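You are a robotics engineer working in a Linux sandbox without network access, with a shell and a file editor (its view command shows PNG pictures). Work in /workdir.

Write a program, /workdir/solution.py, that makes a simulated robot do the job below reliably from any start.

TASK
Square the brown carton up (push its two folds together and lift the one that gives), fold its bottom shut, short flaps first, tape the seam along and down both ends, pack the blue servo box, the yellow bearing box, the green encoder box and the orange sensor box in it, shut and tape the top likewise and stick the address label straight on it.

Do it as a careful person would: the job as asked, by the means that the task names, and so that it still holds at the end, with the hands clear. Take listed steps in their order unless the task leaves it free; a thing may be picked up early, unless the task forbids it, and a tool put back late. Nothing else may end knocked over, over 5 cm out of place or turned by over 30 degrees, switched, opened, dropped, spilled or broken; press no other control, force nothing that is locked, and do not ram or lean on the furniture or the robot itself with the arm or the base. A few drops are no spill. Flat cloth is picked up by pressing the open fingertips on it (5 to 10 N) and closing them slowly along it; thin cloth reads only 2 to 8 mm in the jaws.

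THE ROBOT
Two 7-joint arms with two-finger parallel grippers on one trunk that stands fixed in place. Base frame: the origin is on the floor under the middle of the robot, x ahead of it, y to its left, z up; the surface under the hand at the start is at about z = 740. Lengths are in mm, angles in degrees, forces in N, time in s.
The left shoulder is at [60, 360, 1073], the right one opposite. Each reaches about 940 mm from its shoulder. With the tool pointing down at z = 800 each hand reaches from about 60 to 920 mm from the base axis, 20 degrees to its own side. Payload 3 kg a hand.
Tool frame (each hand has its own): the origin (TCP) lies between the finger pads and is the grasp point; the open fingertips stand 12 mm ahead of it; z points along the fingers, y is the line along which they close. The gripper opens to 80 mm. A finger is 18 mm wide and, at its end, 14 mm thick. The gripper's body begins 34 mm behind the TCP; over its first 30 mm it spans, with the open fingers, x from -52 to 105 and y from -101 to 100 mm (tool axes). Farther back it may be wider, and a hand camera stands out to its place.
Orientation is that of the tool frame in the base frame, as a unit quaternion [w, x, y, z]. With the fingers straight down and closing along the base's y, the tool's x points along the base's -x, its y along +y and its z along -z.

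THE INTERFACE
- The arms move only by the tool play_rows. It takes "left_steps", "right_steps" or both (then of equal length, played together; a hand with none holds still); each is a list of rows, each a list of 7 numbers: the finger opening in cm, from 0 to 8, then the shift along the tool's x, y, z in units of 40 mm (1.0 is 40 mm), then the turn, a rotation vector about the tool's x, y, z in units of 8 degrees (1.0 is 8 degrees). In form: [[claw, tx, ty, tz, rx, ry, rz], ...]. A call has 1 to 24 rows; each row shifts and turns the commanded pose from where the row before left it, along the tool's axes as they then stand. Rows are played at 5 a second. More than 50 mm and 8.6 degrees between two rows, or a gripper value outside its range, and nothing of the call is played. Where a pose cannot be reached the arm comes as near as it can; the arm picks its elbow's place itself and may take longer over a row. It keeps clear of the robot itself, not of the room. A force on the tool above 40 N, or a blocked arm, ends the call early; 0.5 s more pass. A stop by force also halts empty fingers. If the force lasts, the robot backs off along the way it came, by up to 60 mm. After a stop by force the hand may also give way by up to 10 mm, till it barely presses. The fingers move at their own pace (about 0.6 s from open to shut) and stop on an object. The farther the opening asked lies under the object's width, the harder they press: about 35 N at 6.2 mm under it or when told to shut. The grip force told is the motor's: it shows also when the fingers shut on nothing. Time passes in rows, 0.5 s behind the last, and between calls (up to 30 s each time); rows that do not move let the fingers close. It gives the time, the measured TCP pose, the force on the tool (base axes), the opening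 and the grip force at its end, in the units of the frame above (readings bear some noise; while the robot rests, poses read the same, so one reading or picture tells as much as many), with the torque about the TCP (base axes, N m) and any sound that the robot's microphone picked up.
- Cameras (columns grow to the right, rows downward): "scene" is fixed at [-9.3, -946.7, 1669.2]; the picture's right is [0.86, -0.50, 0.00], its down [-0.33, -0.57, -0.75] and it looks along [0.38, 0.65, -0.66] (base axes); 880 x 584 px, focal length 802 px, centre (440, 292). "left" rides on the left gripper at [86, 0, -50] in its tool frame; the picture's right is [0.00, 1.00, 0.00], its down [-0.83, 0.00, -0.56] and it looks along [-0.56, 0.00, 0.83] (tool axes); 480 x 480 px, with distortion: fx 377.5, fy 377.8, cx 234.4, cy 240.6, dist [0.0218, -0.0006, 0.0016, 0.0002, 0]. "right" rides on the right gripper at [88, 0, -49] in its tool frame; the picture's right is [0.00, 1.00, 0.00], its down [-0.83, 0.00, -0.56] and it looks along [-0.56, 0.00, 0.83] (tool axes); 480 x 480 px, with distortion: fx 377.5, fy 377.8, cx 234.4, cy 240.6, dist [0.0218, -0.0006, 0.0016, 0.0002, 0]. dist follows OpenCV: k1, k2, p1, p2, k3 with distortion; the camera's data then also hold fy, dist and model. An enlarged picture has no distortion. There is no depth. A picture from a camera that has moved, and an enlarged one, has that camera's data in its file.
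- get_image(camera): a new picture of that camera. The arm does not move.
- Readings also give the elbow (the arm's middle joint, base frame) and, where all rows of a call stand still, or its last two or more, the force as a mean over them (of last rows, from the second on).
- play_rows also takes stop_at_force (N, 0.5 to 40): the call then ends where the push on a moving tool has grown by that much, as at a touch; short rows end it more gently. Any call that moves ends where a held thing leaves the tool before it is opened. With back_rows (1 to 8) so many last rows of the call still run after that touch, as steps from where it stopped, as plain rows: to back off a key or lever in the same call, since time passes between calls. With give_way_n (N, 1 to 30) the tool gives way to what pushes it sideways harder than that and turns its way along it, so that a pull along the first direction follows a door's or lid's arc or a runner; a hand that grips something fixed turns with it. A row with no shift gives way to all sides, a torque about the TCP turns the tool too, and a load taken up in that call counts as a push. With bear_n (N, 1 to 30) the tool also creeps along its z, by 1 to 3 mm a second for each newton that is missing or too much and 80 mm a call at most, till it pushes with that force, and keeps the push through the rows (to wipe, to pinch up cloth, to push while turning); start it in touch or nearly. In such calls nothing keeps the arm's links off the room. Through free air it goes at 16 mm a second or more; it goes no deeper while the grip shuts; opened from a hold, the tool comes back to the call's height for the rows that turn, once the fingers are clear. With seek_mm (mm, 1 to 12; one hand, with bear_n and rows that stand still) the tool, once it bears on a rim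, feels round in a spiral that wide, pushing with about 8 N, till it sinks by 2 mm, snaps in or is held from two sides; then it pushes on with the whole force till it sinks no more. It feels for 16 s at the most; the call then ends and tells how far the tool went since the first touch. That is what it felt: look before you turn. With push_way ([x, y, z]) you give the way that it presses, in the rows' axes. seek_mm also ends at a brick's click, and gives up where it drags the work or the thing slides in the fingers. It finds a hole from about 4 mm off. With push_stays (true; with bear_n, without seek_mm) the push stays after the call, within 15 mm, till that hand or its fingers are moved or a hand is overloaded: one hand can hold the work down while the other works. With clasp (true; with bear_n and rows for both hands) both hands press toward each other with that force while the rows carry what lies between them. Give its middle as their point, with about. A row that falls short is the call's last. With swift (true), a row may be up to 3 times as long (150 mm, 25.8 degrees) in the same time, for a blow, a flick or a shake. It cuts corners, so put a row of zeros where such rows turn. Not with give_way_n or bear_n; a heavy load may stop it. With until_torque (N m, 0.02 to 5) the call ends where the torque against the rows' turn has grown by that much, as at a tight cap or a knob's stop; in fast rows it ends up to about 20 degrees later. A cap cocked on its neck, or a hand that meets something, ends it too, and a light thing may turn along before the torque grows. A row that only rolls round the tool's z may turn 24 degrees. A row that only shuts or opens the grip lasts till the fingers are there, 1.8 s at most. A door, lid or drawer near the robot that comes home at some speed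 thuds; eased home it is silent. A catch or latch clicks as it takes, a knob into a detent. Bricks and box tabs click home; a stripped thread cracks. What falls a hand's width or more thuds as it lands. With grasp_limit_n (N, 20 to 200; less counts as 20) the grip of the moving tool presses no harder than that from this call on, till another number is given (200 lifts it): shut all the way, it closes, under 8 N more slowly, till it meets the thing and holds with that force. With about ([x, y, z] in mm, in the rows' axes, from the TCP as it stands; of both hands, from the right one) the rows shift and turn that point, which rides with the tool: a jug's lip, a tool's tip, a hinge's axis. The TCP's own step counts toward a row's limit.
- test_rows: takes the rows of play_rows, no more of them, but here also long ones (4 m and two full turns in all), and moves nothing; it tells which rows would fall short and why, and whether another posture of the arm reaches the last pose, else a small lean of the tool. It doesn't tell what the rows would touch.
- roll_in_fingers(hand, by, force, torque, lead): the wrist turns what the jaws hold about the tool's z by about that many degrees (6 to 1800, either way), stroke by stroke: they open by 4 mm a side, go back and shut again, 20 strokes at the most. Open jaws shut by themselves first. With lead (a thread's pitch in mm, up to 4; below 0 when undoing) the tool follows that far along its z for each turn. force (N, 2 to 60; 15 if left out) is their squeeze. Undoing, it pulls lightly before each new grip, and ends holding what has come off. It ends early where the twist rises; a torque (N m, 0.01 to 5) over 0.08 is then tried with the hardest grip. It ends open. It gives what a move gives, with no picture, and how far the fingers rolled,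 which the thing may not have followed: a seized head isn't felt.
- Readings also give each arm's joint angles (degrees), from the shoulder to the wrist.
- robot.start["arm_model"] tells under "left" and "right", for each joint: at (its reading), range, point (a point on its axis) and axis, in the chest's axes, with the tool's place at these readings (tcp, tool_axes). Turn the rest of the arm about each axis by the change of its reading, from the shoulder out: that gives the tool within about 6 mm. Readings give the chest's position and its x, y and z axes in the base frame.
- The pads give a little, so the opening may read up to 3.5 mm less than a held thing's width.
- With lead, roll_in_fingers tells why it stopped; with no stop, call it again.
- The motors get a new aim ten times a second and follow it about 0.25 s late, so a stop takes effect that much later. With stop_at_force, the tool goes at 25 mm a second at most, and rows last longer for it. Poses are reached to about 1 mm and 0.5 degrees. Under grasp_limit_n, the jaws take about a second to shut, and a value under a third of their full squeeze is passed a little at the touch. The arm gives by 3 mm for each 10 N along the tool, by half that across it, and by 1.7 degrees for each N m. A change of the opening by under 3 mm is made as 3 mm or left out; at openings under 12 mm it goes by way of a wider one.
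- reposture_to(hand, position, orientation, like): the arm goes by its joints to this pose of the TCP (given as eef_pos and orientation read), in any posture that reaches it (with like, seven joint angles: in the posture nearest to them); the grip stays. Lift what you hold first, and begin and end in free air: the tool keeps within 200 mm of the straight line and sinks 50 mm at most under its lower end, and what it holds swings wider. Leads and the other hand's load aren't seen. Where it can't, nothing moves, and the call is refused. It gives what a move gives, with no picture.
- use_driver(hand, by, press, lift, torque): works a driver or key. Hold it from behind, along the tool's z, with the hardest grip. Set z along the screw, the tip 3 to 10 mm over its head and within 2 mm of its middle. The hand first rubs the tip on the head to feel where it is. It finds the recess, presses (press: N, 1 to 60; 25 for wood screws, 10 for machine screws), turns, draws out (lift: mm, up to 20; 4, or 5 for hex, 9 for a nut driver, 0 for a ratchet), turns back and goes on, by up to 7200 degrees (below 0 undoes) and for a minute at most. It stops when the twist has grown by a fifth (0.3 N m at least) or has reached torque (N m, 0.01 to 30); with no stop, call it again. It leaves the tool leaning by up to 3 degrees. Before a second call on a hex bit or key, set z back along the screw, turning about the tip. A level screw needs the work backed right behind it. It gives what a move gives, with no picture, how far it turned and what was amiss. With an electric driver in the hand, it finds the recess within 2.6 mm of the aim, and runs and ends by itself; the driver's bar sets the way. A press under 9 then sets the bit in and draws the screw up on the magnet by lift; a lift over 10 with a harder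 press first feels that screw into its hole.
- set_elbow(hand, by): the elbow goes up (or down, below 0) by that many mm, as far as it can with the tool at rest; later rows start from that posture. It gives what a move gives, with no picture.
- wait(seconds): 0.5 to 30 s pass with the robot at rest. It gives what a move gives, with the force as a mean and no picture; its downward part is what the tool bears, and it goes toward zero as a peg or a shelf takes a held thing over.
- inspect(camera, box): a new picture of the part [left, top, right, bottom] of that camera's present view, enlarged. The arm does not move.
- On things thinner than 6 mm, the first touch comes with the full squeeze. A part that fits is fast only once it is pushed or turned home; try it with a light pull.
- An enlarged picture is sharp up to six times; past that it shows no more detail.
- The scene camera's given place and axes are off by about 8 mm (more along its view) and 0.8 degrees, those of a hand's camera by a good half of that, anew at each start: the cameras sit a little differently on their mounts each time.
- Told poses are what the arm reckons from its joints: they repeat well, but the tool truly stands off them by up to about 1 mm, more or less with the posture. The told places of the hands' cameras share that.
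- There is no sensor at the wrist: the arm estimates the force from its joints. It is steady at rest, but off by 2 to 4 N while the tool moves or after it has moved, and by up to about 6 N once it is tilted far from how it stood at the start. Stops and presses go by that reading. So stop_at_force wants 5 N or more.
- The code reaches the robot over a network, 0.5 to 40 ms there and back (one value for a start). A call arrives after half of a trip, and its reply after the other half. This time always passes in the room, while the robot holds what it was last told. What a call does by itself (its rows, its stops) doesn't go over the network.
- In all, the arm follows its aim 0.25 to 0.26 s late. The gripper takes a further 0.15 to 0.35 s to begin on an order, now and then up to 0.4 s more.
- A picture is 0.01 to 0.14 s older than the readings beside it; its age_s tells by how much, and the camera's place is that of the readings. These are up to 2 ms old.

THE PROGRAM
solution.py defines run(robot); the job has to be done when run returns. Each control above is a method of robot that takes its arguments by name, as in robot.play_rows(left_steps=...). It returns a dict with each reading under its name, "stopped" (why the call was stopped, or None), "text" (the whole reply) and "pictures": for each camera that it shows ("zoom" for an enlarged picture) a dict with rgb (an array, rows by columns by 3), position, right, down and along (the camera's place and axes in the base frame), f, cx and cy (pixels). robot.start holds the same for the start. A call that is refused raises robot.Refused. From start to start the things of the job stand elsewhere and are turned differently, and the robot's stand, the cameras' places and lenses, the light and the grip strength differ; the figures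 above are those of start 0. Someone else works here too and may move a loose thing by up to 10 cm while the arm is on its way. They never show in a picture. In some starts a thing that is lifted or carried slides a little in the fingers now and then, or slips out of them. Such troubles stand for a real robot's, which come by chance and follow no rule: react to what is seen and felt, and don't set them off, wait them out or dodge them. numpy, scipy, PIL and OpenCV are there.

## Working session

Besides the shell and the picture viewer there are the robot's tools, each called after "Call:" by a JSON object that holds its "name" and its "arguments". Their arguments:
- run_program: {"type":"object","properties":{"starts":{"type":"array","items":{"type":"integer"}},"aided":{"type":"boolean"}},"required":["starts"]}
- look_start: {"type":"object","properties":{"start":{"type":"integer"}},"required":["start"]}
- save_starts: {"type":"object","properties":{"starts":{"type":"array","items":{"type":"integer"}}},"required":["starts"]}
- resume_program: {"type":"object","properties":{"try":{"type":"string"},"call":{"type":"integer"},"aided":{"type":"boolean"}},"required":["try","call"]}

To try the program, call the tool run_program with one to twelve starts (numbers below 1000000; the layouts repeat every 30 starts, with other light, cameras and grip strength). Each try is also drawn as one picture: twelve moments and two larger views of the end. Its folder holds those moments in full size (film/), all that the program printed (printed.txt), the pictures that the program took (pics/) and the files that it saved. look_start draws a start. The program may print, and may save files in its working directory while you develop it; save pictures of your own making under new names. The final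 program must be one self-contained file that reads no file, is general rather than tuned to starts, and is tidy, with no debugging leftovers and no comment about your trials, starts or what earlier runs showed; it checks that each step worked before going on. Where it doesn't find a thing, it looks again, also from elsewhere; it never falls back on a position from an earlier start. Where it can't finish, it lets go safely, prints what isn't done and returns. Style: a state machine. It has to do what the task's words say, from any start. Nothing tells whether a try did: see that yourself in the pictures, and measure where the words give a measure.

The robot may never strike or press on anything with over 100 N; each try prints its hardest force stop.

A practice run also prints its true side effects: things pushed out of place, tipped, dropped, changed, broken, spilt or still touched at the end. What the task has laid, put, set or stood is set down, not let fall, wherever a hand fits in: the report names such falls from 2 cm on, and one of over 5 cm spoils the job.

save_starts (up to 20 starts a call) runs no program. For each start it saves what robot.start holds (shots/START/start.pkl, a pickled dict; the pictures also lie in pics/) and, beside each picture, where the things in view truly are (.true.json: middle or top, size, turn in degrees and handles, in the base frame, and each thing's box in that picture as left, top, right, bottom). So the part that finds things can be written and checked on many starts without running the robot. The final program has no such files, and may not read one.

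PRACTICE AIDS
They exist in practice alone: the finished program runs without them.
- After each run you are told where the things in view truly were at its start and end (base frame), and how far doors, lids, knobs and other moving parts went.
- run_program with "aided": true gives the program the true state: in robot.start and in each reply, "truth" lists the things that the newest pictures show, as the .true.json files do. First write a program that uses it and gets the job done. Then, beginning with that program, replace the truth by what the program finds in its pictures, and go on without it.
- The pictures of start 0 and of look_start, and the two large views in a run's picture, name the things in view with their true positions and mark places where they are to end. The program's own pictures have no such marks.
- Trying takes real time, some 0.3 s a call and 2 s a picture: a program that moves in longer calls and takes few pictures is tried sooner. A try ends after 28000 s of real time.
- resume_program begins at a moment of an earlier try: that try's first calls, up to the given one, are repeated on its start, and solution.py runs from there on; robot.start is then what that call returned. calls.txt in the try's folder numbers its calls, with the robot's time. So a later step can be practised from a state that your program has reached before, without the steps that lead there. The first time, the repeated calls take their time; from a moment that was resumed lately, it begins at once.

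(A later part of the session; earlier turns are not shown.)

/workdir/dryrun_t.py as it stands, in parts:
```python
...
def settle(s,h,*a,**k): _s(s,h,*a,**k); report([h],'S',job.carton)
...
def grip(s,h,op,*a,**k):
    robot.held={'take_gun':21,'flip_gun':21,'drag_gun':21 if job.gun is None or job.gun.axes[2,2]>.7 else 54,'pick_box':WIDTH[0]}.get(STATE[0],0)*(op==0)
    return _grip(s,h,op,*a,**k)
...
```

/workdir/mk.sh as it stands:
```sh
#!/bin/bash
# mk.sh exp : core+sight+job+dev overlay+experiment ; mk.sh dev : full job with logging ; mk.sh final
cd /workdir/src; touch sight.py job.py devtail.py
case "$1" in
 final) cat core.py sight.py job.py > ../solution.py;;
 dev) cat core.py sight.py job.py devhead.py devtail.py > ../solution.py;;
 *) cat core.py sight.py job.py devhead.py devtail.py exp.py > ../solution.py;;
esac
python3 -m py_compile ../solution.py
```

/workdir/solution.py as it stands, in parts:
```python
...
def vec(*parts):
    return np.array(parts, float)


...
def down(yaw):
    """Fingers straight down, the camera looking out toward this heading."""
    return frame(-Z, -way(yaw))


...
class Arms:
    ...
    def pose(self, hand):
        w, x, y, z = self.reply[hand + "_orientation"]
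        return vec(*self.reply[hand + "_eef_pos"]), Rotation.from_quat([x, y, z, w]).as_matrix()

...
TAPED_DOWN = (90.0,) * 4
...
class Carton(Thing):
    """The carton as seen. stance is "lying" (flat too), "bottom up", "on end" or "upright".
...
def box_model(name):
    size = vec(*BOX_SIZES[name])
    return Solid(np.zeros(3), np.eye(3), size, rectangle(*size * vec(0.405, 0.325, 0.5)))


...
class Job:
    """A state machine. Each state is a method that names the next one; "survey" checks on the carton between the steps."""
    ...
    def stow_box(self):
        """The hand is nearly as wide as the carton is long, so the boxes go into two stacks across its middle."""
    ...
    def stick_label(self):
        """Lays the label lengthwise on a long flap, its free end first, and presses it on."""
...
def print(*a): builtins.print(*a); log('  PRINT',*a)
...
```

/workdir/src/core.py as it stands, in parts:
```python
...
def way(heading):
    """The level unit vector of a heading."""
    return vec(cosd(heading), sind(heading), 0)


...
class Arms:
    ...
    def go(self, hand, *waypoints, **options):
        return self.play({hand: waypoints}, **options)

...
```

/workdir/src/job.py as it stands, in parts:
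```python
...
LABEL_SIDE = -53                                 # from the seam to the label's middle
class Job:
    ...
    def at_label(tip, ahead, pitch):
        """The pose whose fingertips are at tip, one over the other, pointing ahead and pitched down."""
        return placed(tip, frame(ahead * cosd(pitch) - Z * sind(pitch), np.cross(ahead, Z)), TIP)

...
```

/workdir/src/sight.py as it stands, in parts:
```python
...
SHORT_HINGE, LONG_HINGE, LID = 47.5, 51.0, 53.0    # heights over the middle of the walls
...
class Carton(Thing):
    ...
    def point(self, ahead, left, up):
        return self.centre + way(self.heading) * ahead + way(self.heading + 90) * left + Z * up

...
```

Call:
{"name": "resume_program", "arguments": {"try": "104_start177", "call": 555}}

```text
start 177: the program ran to its end; ended at 1242 s after 24 calls; force stops 0; side effects: none; picture: runs/105_start177/film.png
truly, at the start (base frame, mm): blue servo box middle [443.0, 192.0, 769.0], turned -101.0 degrees; brown carton inside top [399.0, -107.0, 823.0], turned -77.0 degrees; yellow bearing box middle [425.0, 99.0, 763.0], turned -101.0 degrees; green encoder box middle [359.0, 209.0, 766.0], turned -101.0 degrees; orange sensor box middle [341.0, 116.0, 767.0], turned -101.0 degrees; address label middle [543.0, 125.0, 815.0], turned -87.0 degrees; label feeder middle [588.0, 127.0, 777.0], turned -87.0 degrees; carton leaflet middle [720.0, -190.0, 873.0], turned -85.0 degrees; brown carton back top flap middle [567.0, -233.0, 751.0], turned to 0.0 degrees (shut 90.0, open 0.0); brown carton back wall middle [478.0, -253.0, 751.0], turned to 178.0 degrees (shut 90.0, open 0.0); brown carton front top flap middle [532.0, -77.0, 742.0], turned to 0.0 degrees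 (shut 90.0, open 0.0); brown carton left top flap middle [521.0, -49.0, 748.0], turned to 0.0 degrees (shut 90.0, open 0.0); brown carton left wall middle [436.0, -68.0, 748.0], turned to 2.0 degrees (shut 90.0, open 0.0); brown carton right top flap middle [570.0, -263.0, 745.0], turned to -0.0 degrees (shut 90.0, open 0.0); brown carton right wall middle [484.0, -283.0, 745.0], turned to 2.0 degrees (shut 90.0, open 0.0); brown carton back bottom flap middle [389.0, -273.0, 751.0], turned to 0.0 degrees (shut 90.0, open 0.0)
truly, at the end (base frame, mm): brown carton middle [392.0, -130.0, 792.0], turned 40.0 degrees; address label middle [481.0, -231.0, 845.0], turned 131.0 degrees; brown carton back top flap middle [472.0, -223.0, 843.0], turned to 90.2 degrees (shut 90.0, open 0.0); brown carton front top flap middle [418.0, -161.0, 843.0], turned to 90.3 degrees (shut 90.0, open 0.0); brown carton back wall middle [499.0, -254.0, 792.0], turned to 90.4 degrees (shut 90.0, open 0.0); brown carton left top flap middle [391.0, -238.0, 837.0], turned to 93.1 degrees (shut 90.0, open 0.0); brown carton left wall middle [360.0, -265.0, 792.0], turned to 89.6 degrees (shut 90.0, open 0.0); carton leaflet middle [720.0, -190.0, 873.0], turned -85.0 degrees; green hose plug middle [406.0, 492.0, 756.0], turned 0.0 degrees; blue hose plug middle [365.0, 492.0, 756.0], turned 0.0 degrees; red hose plug middle [447.0, 492.0, 756.0], turned 0.0 degrees; label feeder middle [588.0, 127.0, 777.0], turned -87.0 degrees; yellow hose plug middle [324.0, 492.0, 756.0], turned 0.0 degrees; red tape gun middle [431.0, -562.0, 769.0], turned -1.0 degrees; hose board middle [380.0, 720.0, 744.0], turned -90.0 degrees; picking board middle [387.0, 157.0, 744.0], turned -101.0 degrees
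truly, parts that move: brown carton back top flap turns from 90 (shut) to 0 (open) degrees: 0 at the start, -93.3 to 90.3 on the way, 90.2 at the end; brown carton back wall turns from 90 (shut) to 0 (open) degrees: 178 at the start, 45 to 178 on the way, 90.4 at the end; brown carton front top flap turns from 90 (shut) to 0 (open) degrees: 0 at the start, -93.6 to 90.4 on the way, 90.3 at the end; brown carton left top flap turns from 90 (shut) to 0 (open) degrees: 0 at the start, 0 to 156.4 on the way, 93.1 at the end; brown carton left wall turns from 90 (shut) to 0 (open) degrees: 2 at the start, 2 to 135 on the way, 89.6 at the end; brown carton right top flap turns from 90 (shut) to 0 (open) degrees: -0 at the start, -0 to 149.5 on the way, 90.4 at the end; brown carton right wall turns from 90 (shut) to 0 (open) degrees: 2 at the start, 2 to 135 on the way, 89.6 at the end; brown carton back bottom flap turns from 90 (shut) to 0 (open) degrees: 0 at the start, -0.2 to 90.3 on the way, 90 at the end
```

```bash
cd /workdir && python3 - <<'EOF'
import glob,cv2,numpy as np,json
n=lambda f:int(f.split('/')[-1].split('_')[0]); ims=[]
for f in sorted(glob.glob('runs/105_start177/pics/*_right.png'),key=n)[-11:]:
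    im=cv2.imread(f)[100:480,90:390].copy(); cv2.putText(im,str(n(f)),(4,20),0,.6,(0,255,255),2); ims.append(im)
while len(ims)<12: ims.append(ims[0]*0)
cv2.imwrite('m2.png',np.vstack([np.hstack(ims[i:i+6]) for i in (0,6)]))
EOF
./mk.sh final; cp solution.py old/final_106.py; cp src/job.py old/job_106.py
```

```text
(no output)
```

View /workdir/m2.png

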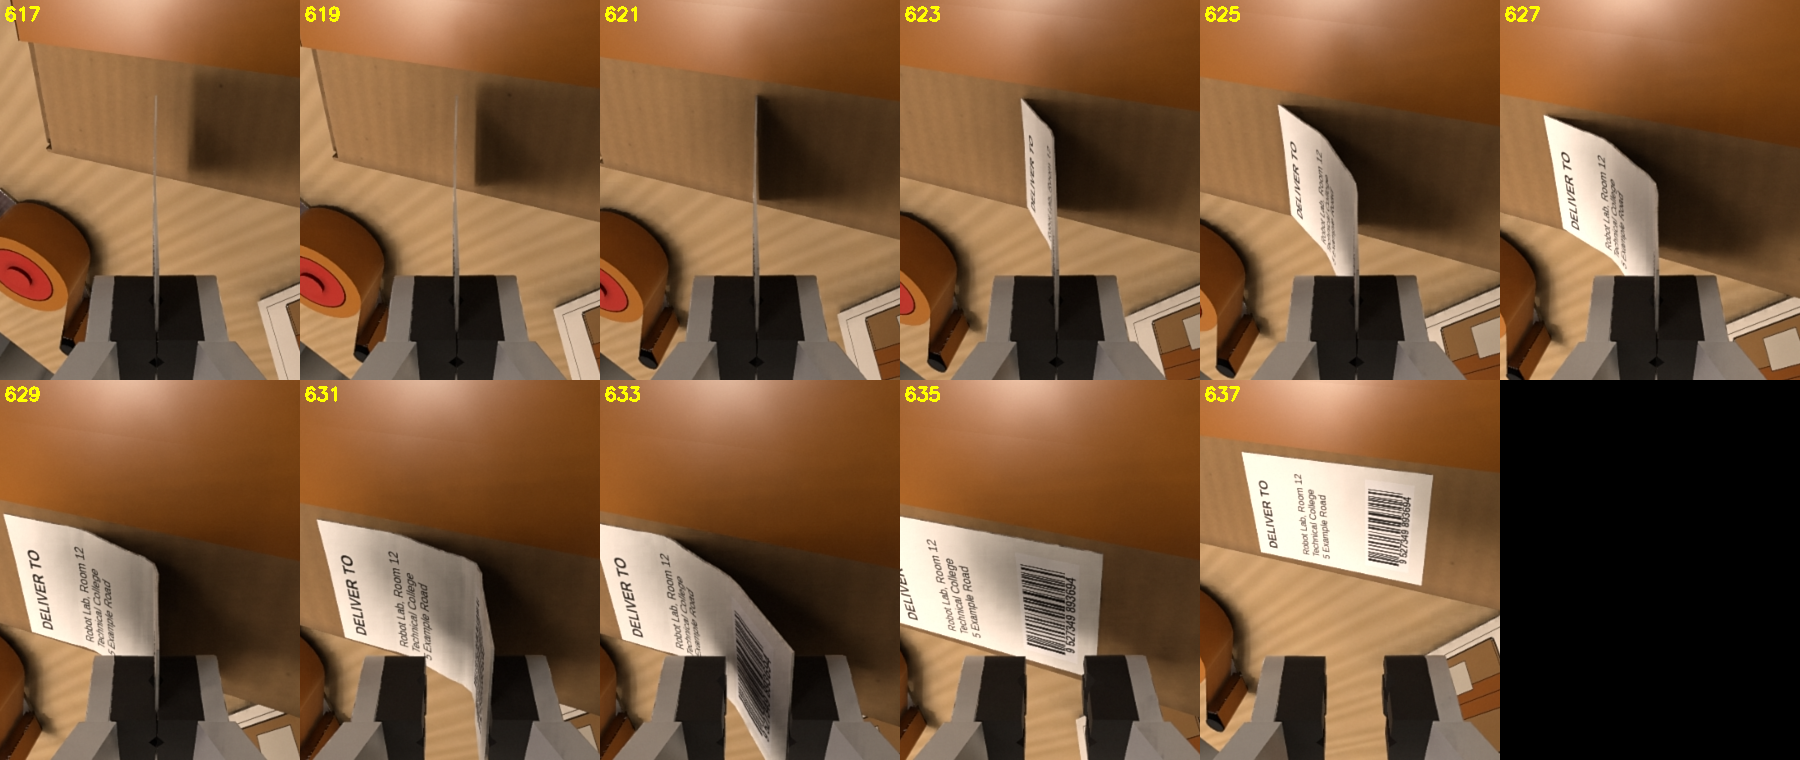

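```bash
cd /workdir && cat > src/exp.py <<'EOF'
def experiment(job,state):
    arms=job.arms
    job.carton=job.last_seen=Carton('upright',442,-195,39.4,90,TAPED_DOWN)
    arms.jaws['right']=0; job.holding='label'
    job.stick_label()
EOF
./mk.sh exp; cp solution.py old/exp_a.py; (timeout 100 python3 -c "print(1)")
```

```text
1
```

Call:
{"name": "resume_program", "arguments": {"try": "104_start177", "call": 555}}

```text
start 177: the program ran to its end; ended at 1254 s after 16 calls; force stops 0; side effects: none; picture: runs/106_start177/film.png
truly, at the start (base frame, mm): blue servo box middle [443.0, 192.0, 769.0], turned -101.0 degrees; brown carton inside top [399.0, -107.0, 823.0], turned -77.0 degrees; yellow bearing box middle [425.0, 99.0, 763.0], turned -101.0 degrees; green encoder box middle [359.0, 209.0, 766.0], turned -101.0 degrees; orange sensor box middle [341.0, 116.0, 767.0], turned -101.0 degrees; address label middle [543.0, 125.0, 815.0], turned -87.0 degrees; label feeder middle [588.0, 127.0, 777.0], turned -87.0 degrees; carton leaflet middle [720.0, -190.0, 873.0], turned -85.0 degrees; brown carton back top flap middle [567.0, -233.0, 751.0], turned to 0.0 degrees (shut 90.0, open 0.0); brown carton back wall middle [478.0, -253.0, 751.0], turned to 178.0 degrees (shut 90.0, open 0.0); brown carton front top flap middle [532.0, -77.0, 742.0], turned to 0.0 degrees (shut 90.0, open 0.0); brown carton left top flap middle [521.0, -49.0, 748.0], turned to 0.0 degrees (shut 90.0, open 0.0); brown carton left wall middle [436.0, -68.0, 748.0], turned to 2.0 degrees (shut 90.0, open 0.0); brown carton right top flap middle [570.0, -263.0, 745.0], turned to -0.0 degrees (shut 90.0, open 0.0); brown carton right wall middle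 [484.0, -283.0, 745.0], turned to 2.0 degrees (shut 90.0, open 0.0); brown carton back bottom flap middle [389.0, -273.0, 751.0], turned to 0.0 degrees (shut 90.0, open 0.0)
truly, at the end (base frame, mm): brown carton middle [390.0, -131.0, 792.0], turned 39.0 degrees; address label middle [476.0, -235.0, 845.0], turned 129.0 degrees; brown carton back top flap middle [469.0, -225.0, 843.0], turned to 90.2 degrees (shut 90.0, open 0.0); brown carton front top flap middle [416.0, -162.0, 843.0], turned to 90.3 degrees (shut 90.0, open 0.0); brown carton right top flap middle [497.0, -149.0, 839.0], turned to 90.3 degrees (shut 90.0, open 0.0); brown carton left top flap middle [387.0, -239.0, 837.0], turned to 93.1 degrees (shut 90.0, open 0.0); brown carton back wall middle [494.0, -257.0, 792.0], turned to 90.4 degrees (shut 90.0, open 0.0); brown carton left wall middle [356.0, -265.0, 792.0], turned to 89.6 degrees (shut 90.0, open 0.0); brown carton right wall middle [529.0, -123.0, 792.0], turned to 89.6 degrees (shut 90.0, open 0.0); carton leaflet middle [720.0, -190.0, 873.0], turned -85.0 degrees; green hose plug middle [406.0, 492.0, 756.0], turned 0.0 degrees; blue hose plug middle [365.0, 492.0, 756.0], turned 0.0 degrees; red hose plug middle [447.0, 492.0, 756.0], turned 0.0 degrees; yellow hose plug middle [324.0, 492.0, 756.0], turned 0.0 degrees; red tape gun middle [431.0, -562.0, 769.0], turned -1.0 degrees; hose board middle [380.0, 720.0, 744.0], turned -90.0 degrees
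truly, parts that move: brown carton back top flap turns from 90 (shut) to 0 (open) degrees: 0 at the start, 0 to 90.2 on the way, 90.2 at the end; brown carton back wall turns from 90 (shut) to 0 (open) degrees: 178 at the start, 90.4 to 178 on the way, 90.4 at the end; brown carton front top flap turns from 90 (shut) to 0 (open) degrees: 0 at the start, 0 to 90.3 on the way, 90.3 at the end; brown carton left top flap turns from 90 (shut) to 0 (open) degrees: 0 at the start, 0 to 93.1 on the way, 93.1 at the end; brown carton left wall turns from 90 (shut) to 0 (open) degrees: 2 at the start, 2 to 89.6 on the way, 89.6 at the end; brown carton right top flap turns from 90 (shut) to 0 (open) degrees: -0 at the start, -0 to 90.3 on the way, 90.3 at the end; brown carton right wall turns from 90 (shut) to 0 (open) degrees: 2 at the start, 2 to 89.6 on the way, 89.6 at the end; brown carton back bottom flap turns from 90 (shut) to 0 (open) degrees: 0 at the start, 0 to 0 on the way, 0 at the end
```

```bash
cd /workdir && cat > src/exp.py <<'EOF'
def experiment(job,state):
    global LID
    LID+=6
    arms=job.arms
    job.carton=job.last_seen=Carton('upright',442,-195,39.4,90,TAPED_DOWN)
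    arms.jaws['right']=0; job.holding='label'
    carton=job.carton
    def laying(behind, up):
        return job.at_label(carton.point(behind - 35, LABEL_SIDE, LID + up), -way(carton.heading), 70)
    arms.go("right", laying(10, 160))
    arms.settle("right", laying(10, 160))
    arms.go("right", laying(10, 75), step=20)
    path = ((13, 66), (26, 57), (36, 50), (44, 41), (49, 30), (52, 16))
    arms.go("right", *[laying(*point) for point in path], step=5, rest=1)
    arms.grip("right", 14)
    arms.go("right", laying(60, 13), laying(72, 15), laying(72, 60), step=4)
EOF
./mk.sh exp
```

```text
(no output)
```

Call:
{"name": "resume_program", "arguments": {"try": "104_start177", "call": 555}}

```text
start 177: the program ran to its end; ended at 1238 s after 6 calls; force stops 0; side effects: none; picture: runs/107_start177/film.png
truly, at the start (base frame, mm): blue servo box middle [443.0, 192.0, 769.0], turned -101.0 degrees; brown carton inside top [399.0, -107.0, 823.0], turned -77.0 degrees; yellow bearing box middle [425.0, 99.0, 763.0], turned -101.0 degrees; green encoder box middle [359.0, 209.0, 766.0], turned -101.0 degrees; orange sensor box middle [341.0, 116.0, 767.0], turned -101.0 degrees; address label middle [543.0, 125.0, 815.0], turned -87.0 degrees; label feeder middle [588.0, 127.0, 777.0], turned -87.0 degrees; carton leaflet middle [720.0, -190.0, 873.0], turned -85.0 degrees; brown carton back top flap middle [567.0, -233.0, 751.0], turned to 0.0 degrees (shut 90.0, open 0.0); brown carton back wall middle [478.0, -253.0, 751.0], turned to 178.0 degrees (shut 90.0, open 0.0); brown carton front top flap middle [532.0, -77.0, 742.0], turned to 0.0 degrees (shut 90.0, open 0.0); brown carton left top flap middle [521.0, -49.0, 748.0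], turned to 0.0 degrees (shut 90.0, open 0.0); brown carton left wall middle [436.0, -68.0, 748.0], turned to 2.0 degrees (shut 90.0, open 0.0); brown carton right top flap middle [570.0, -263.0, 745.0], turned to -0.0 degrees (shut 90.0, open 0.0); brown carton right wall middle [484.0, -283.0, 745.0], turned to 2.0 degrees (shut 90.0, open 0.0); brown carton back bottom flap middle [389.0, -273.0, 751.0], turned to 0.0 degrees (shut 90.0, open 0.0)
truly, at the end (base frame, mm): brown carton middle [390.0, -131.0, 792.0], turned 40.0 degrees; address label middle [482.0, -231.0, 845.0], turned 133.0 degrees; brown carton back top flap middle [470.0, -225.0, 843.0], turned to 90.2 degrees (shut 90.0, open 0.0); brown carton front top flap middle [416.0, -162.0, 843.0], turned to 90.3 degrees (shut 90.0, open 0.0); brown carton back wall middle [496.0, -256.0, 792.0], turned to 90.4 degrees (shut 90.0, open 0.0); brown carton left top flap middle [388.0, -239.0, 837.0], turned to 93.1 degrees (shut 90.0, open 0.0); brown carton left wall middle [357.0, -265.0, 792.0], turned to 89.6 degrees (shut 90.0, open 0.0); carton leaflet middle [720.0, -190.0, 873.0], turned -85.0 degrees; green hose plug middle [406.0, 492.0, 756.0], turned 0.0 degrees; blue hose plug middle [365.0, 492.0, 756.0], turned 0.0 degrees; red hose plug middle [447.0, 492.0, 756.0], turned 0.0 degrees; label feeder middle [588.0, 127.0, 777.0], turned -87.0 degrees; yellow hose plug middle [324.0, 492.0, 756.0], turned 0.0 degrees; red tape gun middle [431.0, -562.0, 769.0], turned -1.0 degrees; hose board middle [380.0, 720.0, 744.0], turned -90.0 degrees; picking board middle [387.0, 157.0, 744.0], turned -101.0 degrees
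truly, parts that move: brown carton back top flap turns from 90 (shut) to 0 (open) degrees: 0 at the start, 0 to 90.2 on the way, 90.2 at the end; brown carton back wall turns from 90 (shut) to 0 (open) degrees: 178 at the start, 90.4 to 178 on the way, 90.4 at the end; brown carton front top flap turns from 90 (shut) to 0 (open) degrees: 0 at the start, 0 to 90.3 on the way, 90.3 at the end; brown carton left top flap turns from 90 (shut) to 0 (open) degrees: 0 at the start, 0 to 93.1 on the way, 93.1 at the end; brown carton left wall turns from 90 (shut) to 0 (open) degrees: 2 at the start, 2 to 89.6 on the way, 89.6 at the end; brown carton right top flap turns from 90 (shut) to 0 (open) degrees: -0 at the start, -0 to -0 on the way, -0 at the end; brown carton right wall turns from 90 (shut) to 0 (open) degrees: 2 at the start, 2 to 2 on the way, 2 at the end; brown carton back bottom flap turns from 90 (shut) to 0 (open) degrees: 0 at the start, 0 to 0 on the way, 0 at the end
```

```bash
cd /workdir && python3 - <<'EOF'
j=open('src/job.py').read()
old='''        path = ((13, 66), (26, 57), (36, 50), (44, 41), (49, 30), (52, 16))
        arms.go("right", *[laying(*point) for point in path], step=5, rest=1)
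'''
new='''        path = ((13, 66), (26, 57), (36, 49), (44, 39), (49, 27), (52, 13))
        arms.go("right", *[laying(*point) for point in path], step=4, rest=4)
'''
assert old in j; j=j.replace(old,new)
old='laying(60, 13), laying(72, 15), laying(72, 60), step=4)'
assert old in j; j=j.replace(old,'laying(60, 11), laying(72, 14), laying(72, 60), step=3)')
open('src/job.py','w').write(j)
EOF
cat > src/exp.py <<'EOF'
def experiment(job,state):
    global LID
    LID-=2
    arms=job.arms
    job.carton=job.last_seen=Carton('upright',442,-195,39.4,90,TAPED_DOWN)
    arms.jaws['right']=0; job.holding='label'
    job.stick_label()
EOF
./mk.sh exp; (timeout 200 python3 dryrun.py > dry.txt 2>&1 &)
```

```text
(no output)
```

Call:
{"name": "resume_program", "arguments": {"try": "104_start177", "call": 555}}

```text
start 177: the program ran to its end; ended at 1256 s after 17 calls; force stops 0; side effects: none; picture: runs/108_start177/film.png
truly, at the start (base frame, mm): blue servo box middle [443.0, 192.0, 769.0], turned -101.0 degrees; brown carton inside top [399.0, -107.0, 823.0], turned -77.0 degrees; yellow bearing box middle [425.0, 99.0, 763.0], turned -101.0 degrees; green encoder box middle [359.0, 209.0, 766.0], turned -101.0 degrees; orange sensor box middle [341.0, 116.0, 767.0], turned -101.0 degrees; address label middle [543.0, 125.0, 815.0], turned -87.0 degrees; label feeder middle [588.0, 127.0, 777.0], turned -87.0 degrees; carton leaflet middle [720.0, -190.0, 873.0], turned -85.0 degrees; brown carton back top flap middle [567.0, -233.0, 751.0], turned to 0.0 degrees (shut 90.0, open 0.0); brown carton back wall middle [478.0, -253.0, 751.0], turned to 178.0 degrees (shut 90.0, open 0.0); brown carton front top flap middle [532.0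, -77.0, 742.0], turned to 0.0 degrees (shut 90.0, open 0.0); brown carton left top flap middle [521.0, -49.0, 748.0], turned to 0.0 degrees (shut 90.0, open 0.0); brown carton left wall middle [436.0, -68.0, 748.0], turned to 2.0 degrees (shut 90.0, open 0.0); brown carton right top flap middle [570.0, -263.0, 745.0], turned to -0.0 degrees (shut 90.0, open 0.0); brown carton right wall middle [484.0, -283.0, 745.0], turned to 2.0 degrees (shut 90.0, open 0.0); brown carton back bottom flap middle [389.0, -273.0, 751.0], turned to 0.0 degrees (shut 90.0, open 0.0)
truly, at the end (base frame, mm): brown carton middle [391.0, -131.0, 792.0], turned 40.0 degrees; address label middle [478.0, -234.0, 845.0], turned 130.0 degrees; brown carton back top flap middle [471.0, -224.0, 843.0], turned to 90.1 degrees (shut 90.0, open 0.0); brown carton front top flap middle [417.0, -162.0, 843.0], turned to 90.3 degrees (shut 90.0, open 0.0); brown carton left top flap middle [390.0, -239.0, 837.0], turned to 93.1 degrees (shut 90.0, open 0.0); brown carton right top flap middle [498.0, -147.0, 839.0], turned to 90.2 degrees (shut 90.0, open 0.0); brown carton back wall middle [497.0, -255.0, 792.0], turned to 90.4 degrees (shut 90.0, open 0.0); brown carton left wall middle [359.0, -266.0, 792.0], turned to 89.6 degrees (shut 90.0, open 0.0); brown carton right wall middle [529.0, -121.0, 792.0], turned to 89.6 degrees (shut 90.0, open 0.0); carton leaflet middle [720.0, -190.0, 873.0], turned -85.0 degrees; green hose plug middle [406.0, 492.0, 756.0], turned 0.0 degrees; blue hose plug middle [365.0, 492.0, 756.0], turned 0.0 degrees; red hose plug middle [447.0, 492.0, 756.0], turned 0.0 degrees; yellow hose plug middle [324.0, 492.0, 756.0], turned 0.0 degrees; red tape gun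 middle [431.0, -562.0, 769.0], turned -1.0 degrees; hose board middle [380.0, 720.0, 744.0], turned -90.0 degrees
truly, parts that move: brown carton back top flap turns from 90 (shut) to 0 (open) degrees: 0 at the start, 0 to 90.2 on the way, 90.1 at the end; brown carton back wall turns from 90 (shut) to 0 (open) degrees: 178 at the start, 90.4 to 178 on the way, 90.4 at the end; brown carton front top flap turns from 90 (shut) to 0 (open) degrees: 0 at the start, 0 to 90.3 on the way, 90.3 at the end; brown carton left top flap turns from 90 (shut) to 0 (open) degrees: 0 at the start, 0 to 93.1 on the way, 93.1 at the end; brown carton left wall turns from 90 (shut) to 0 (open) degrees: 2 at the start, 2 to 89.6 on the way, 89.6 at the end; brown carton right top flap turns from 90 (shut) to 0 (open) degrees: -0 at the start, -0 to 90.2 on the way, 90.2 at the end; brown carton right wall turns from 90 (shut) to 0 (open) degrees: 2 at the start, 2 to 89.6 on the way, 89.6 at the end; brown carton back bottom flap turns from 90 (shut) to 0 (open) degrees: 0 at the start, 0 to 0 on the way, 0 at the end
```

```bash
cd /workdir && ./mk.sh final && cp solution.py old/final_109.py && tail -4 dry.txt; diff old/final_104.py solution.py; python3 - <<'EOF'
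exec(open('solution.py').read())
class A:
    aim={'right':(vec(400,0,990),down(0))}
    def go(s,h,*p,**k): s.aim={'right':p[-1][:2]}
    def settle(s,*a): pass
def B(n,c): return replace(box_model(n),centre=vec(*c))
for now in (Carton('upright',440,-205,0),Carton('upright',441,-310,-1)):
    j=Job.__new__(Job); j.arms=A(); then=Carton('upright',440,-205,0); j.carton=now
    j.packed={'blue':(B('blue',(441,-166,767)),then),'green':(B('green',(441,-243,764)),then),'orange':(B('orange',(441,-244,799)),then)}
    j.box=(B('yellow',(430,50,754)),0,52); j.set_box_down=lambda pose:print(np.round(pose[0]))
    j.stow_box()
EOF
grep -n "open(\|pickle\|truth\|import" solution.py; timeout 60 python3 ends.py 104 0 12
```

```text
The carton is packed, taped and labelled.
== recover t=950
== withdraw t=955
t=958
1332c1332
<         """Looks at a spot from three sides. Notes the boxes that lie in the carton, and gives the others."""
---
>         """Looks at a spot from three sides. Notes the boxes that lie in the carton, as it stands, and gives the others."""
1337c1337
<         self.packed.update({name: box for name, box in seen.items() if box and self.carton.holds(box)})
---
>         self.packed.update({name: (box, self.carton) for name, box in seen.items() if box and self.carton.holds(box)})
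1418,1419c1418,1419
<             spot = carton.point(0, 39 * column, 0)
<             under = [each.top for each in self.packed.values() if each.distance(at_height(spot, each.centre[2])) < 22]
---
>             under = [each.top for each, stood in self.packed.values()
>                      if each.distance(at_height(stood.centre + way(carton.heading + 90) * 39 * column, each.centre[2])) < 22]
1493,1494c1493,1494
<         path = ((13, 66), (26, 57), (36, 50), (44, 41), (49, 30), (52, 16))
<         arms.go("right", *[laying(*point) for point in path], step=5, rest=1)
---
>         path = ((13, 66), (26, 57), (36, 49), (44, 39), (49, 27), (52, 13))
>         arms.go("right", *[laying(*point) for point in path], step=4, rest=4)
1497c1497
<         arms.go("right", laying(60, 13), laying(72, 15), laying(72, 60), step=4)
---
>         arms.go("right", laying(60, 11), laying(72, 14), laying(72, 60), step=3)
[ 440. -166.  811.]
[ 442. -271.  811.]
6:import itertools
7:import math
8:from collections import Counter
9:from dataclasses import dataclass, replace
11:import cv2
12:import numpy as np
13:from scipy.ndimage import maximum_filter
14:from scipy.optimize import least_squares
15:from scipy.spatial.transform import Rotation
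```

View /workdir/m.png

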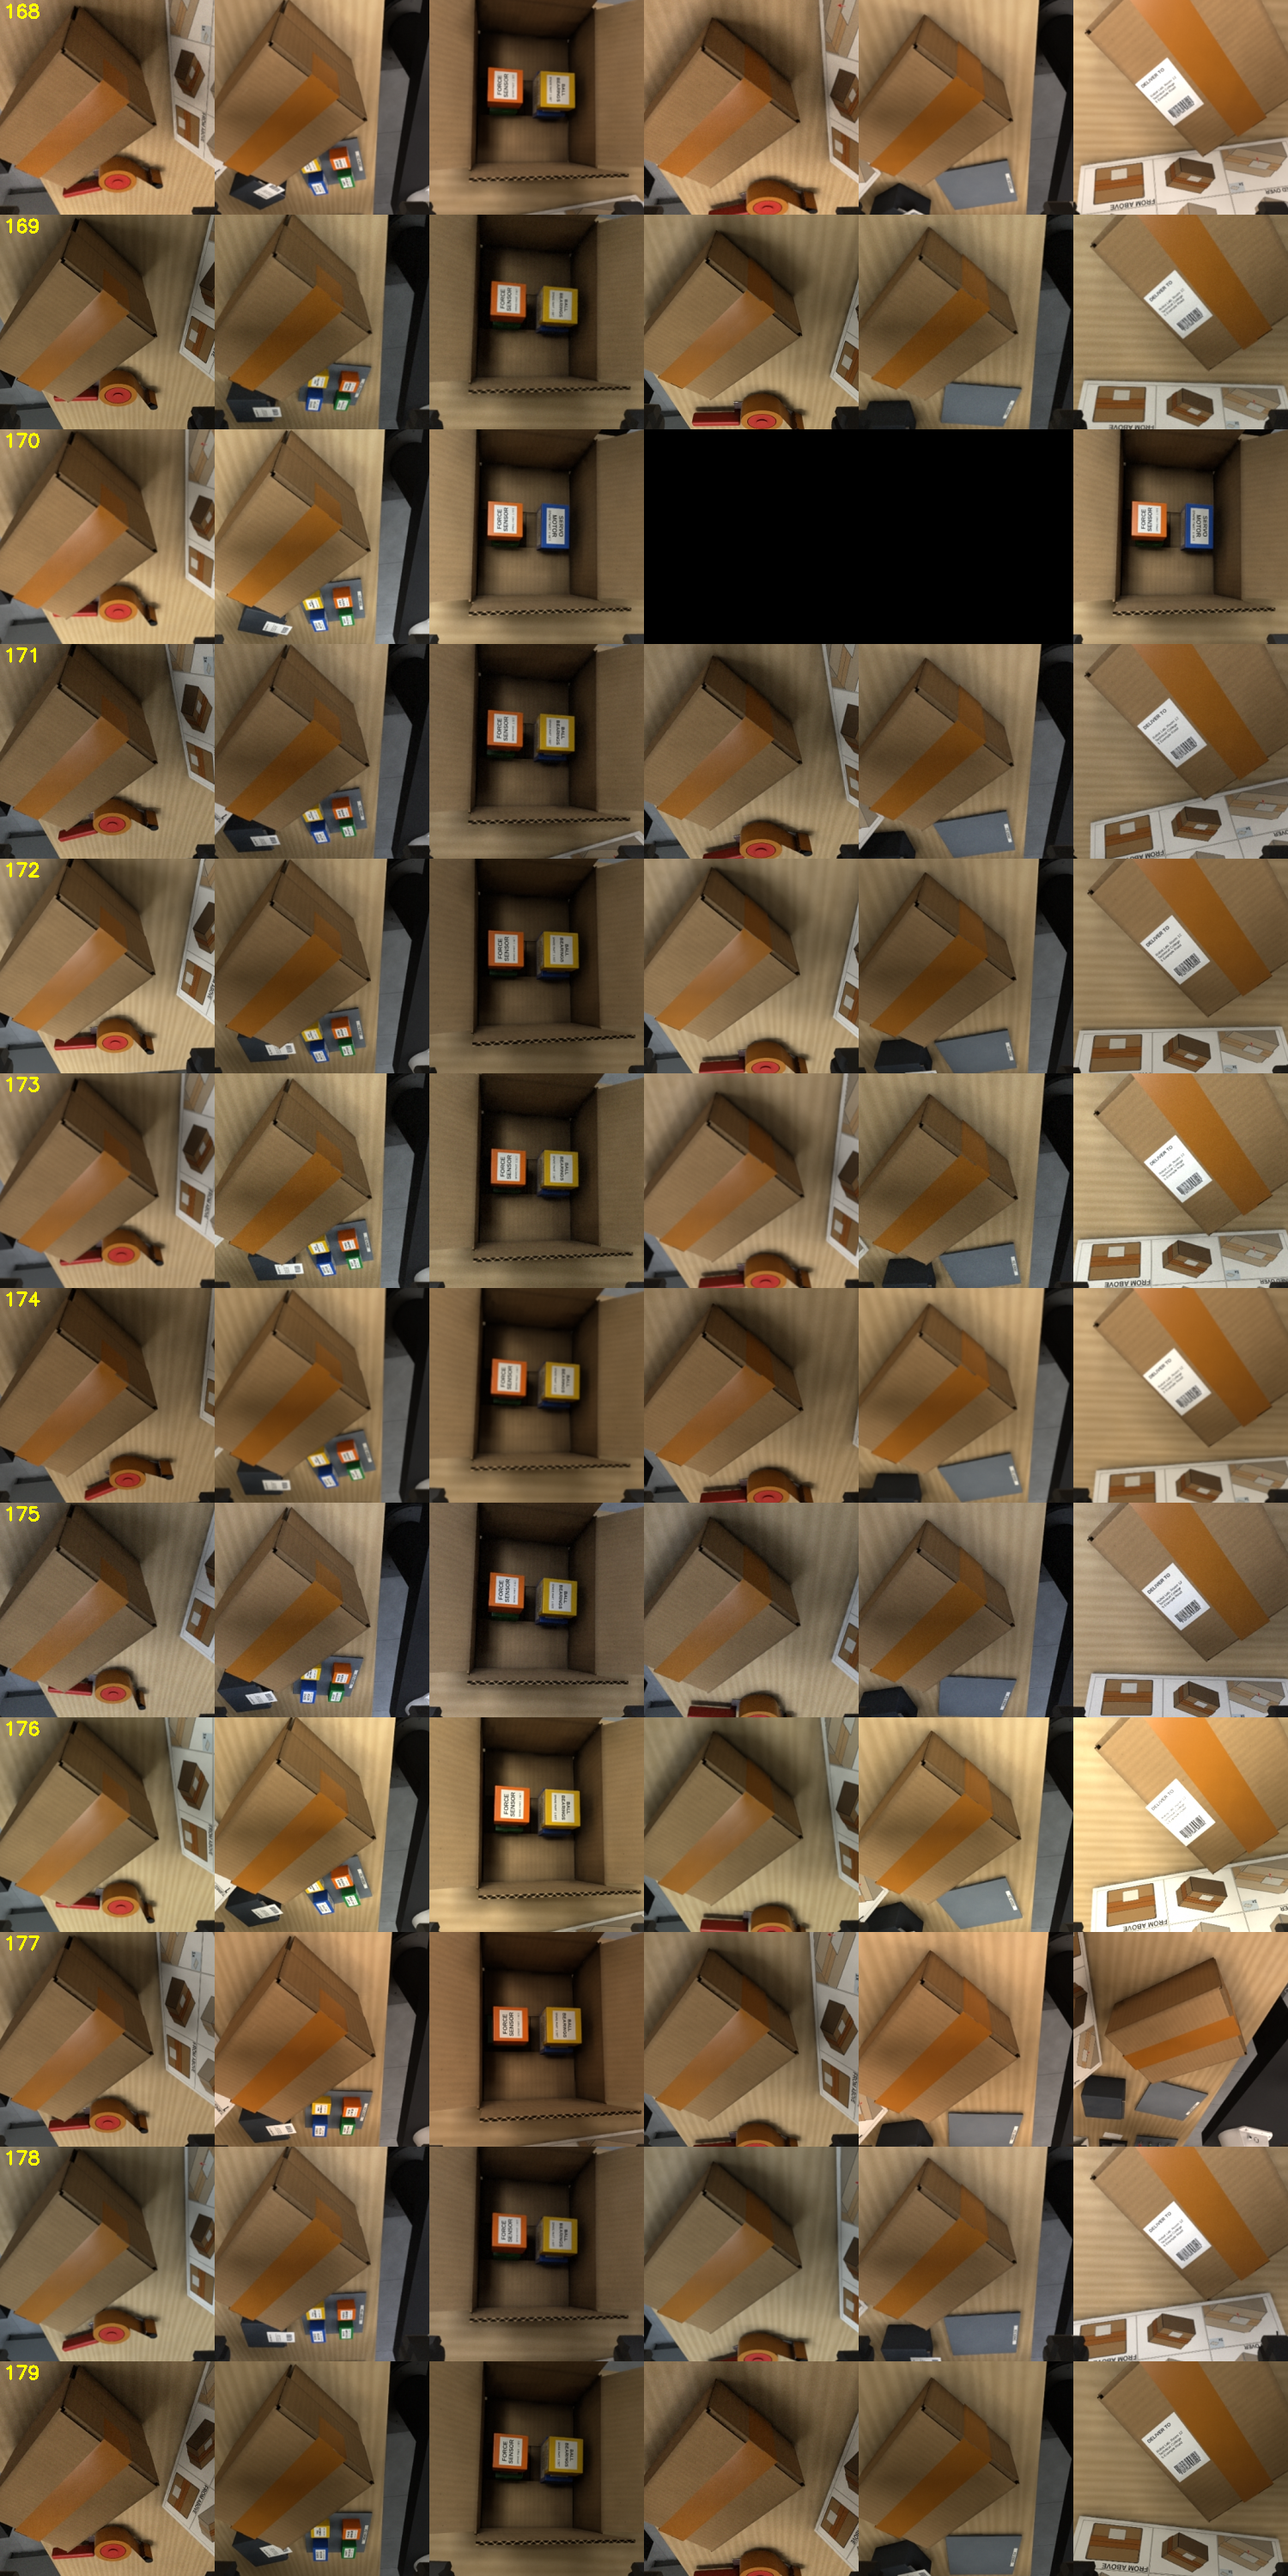

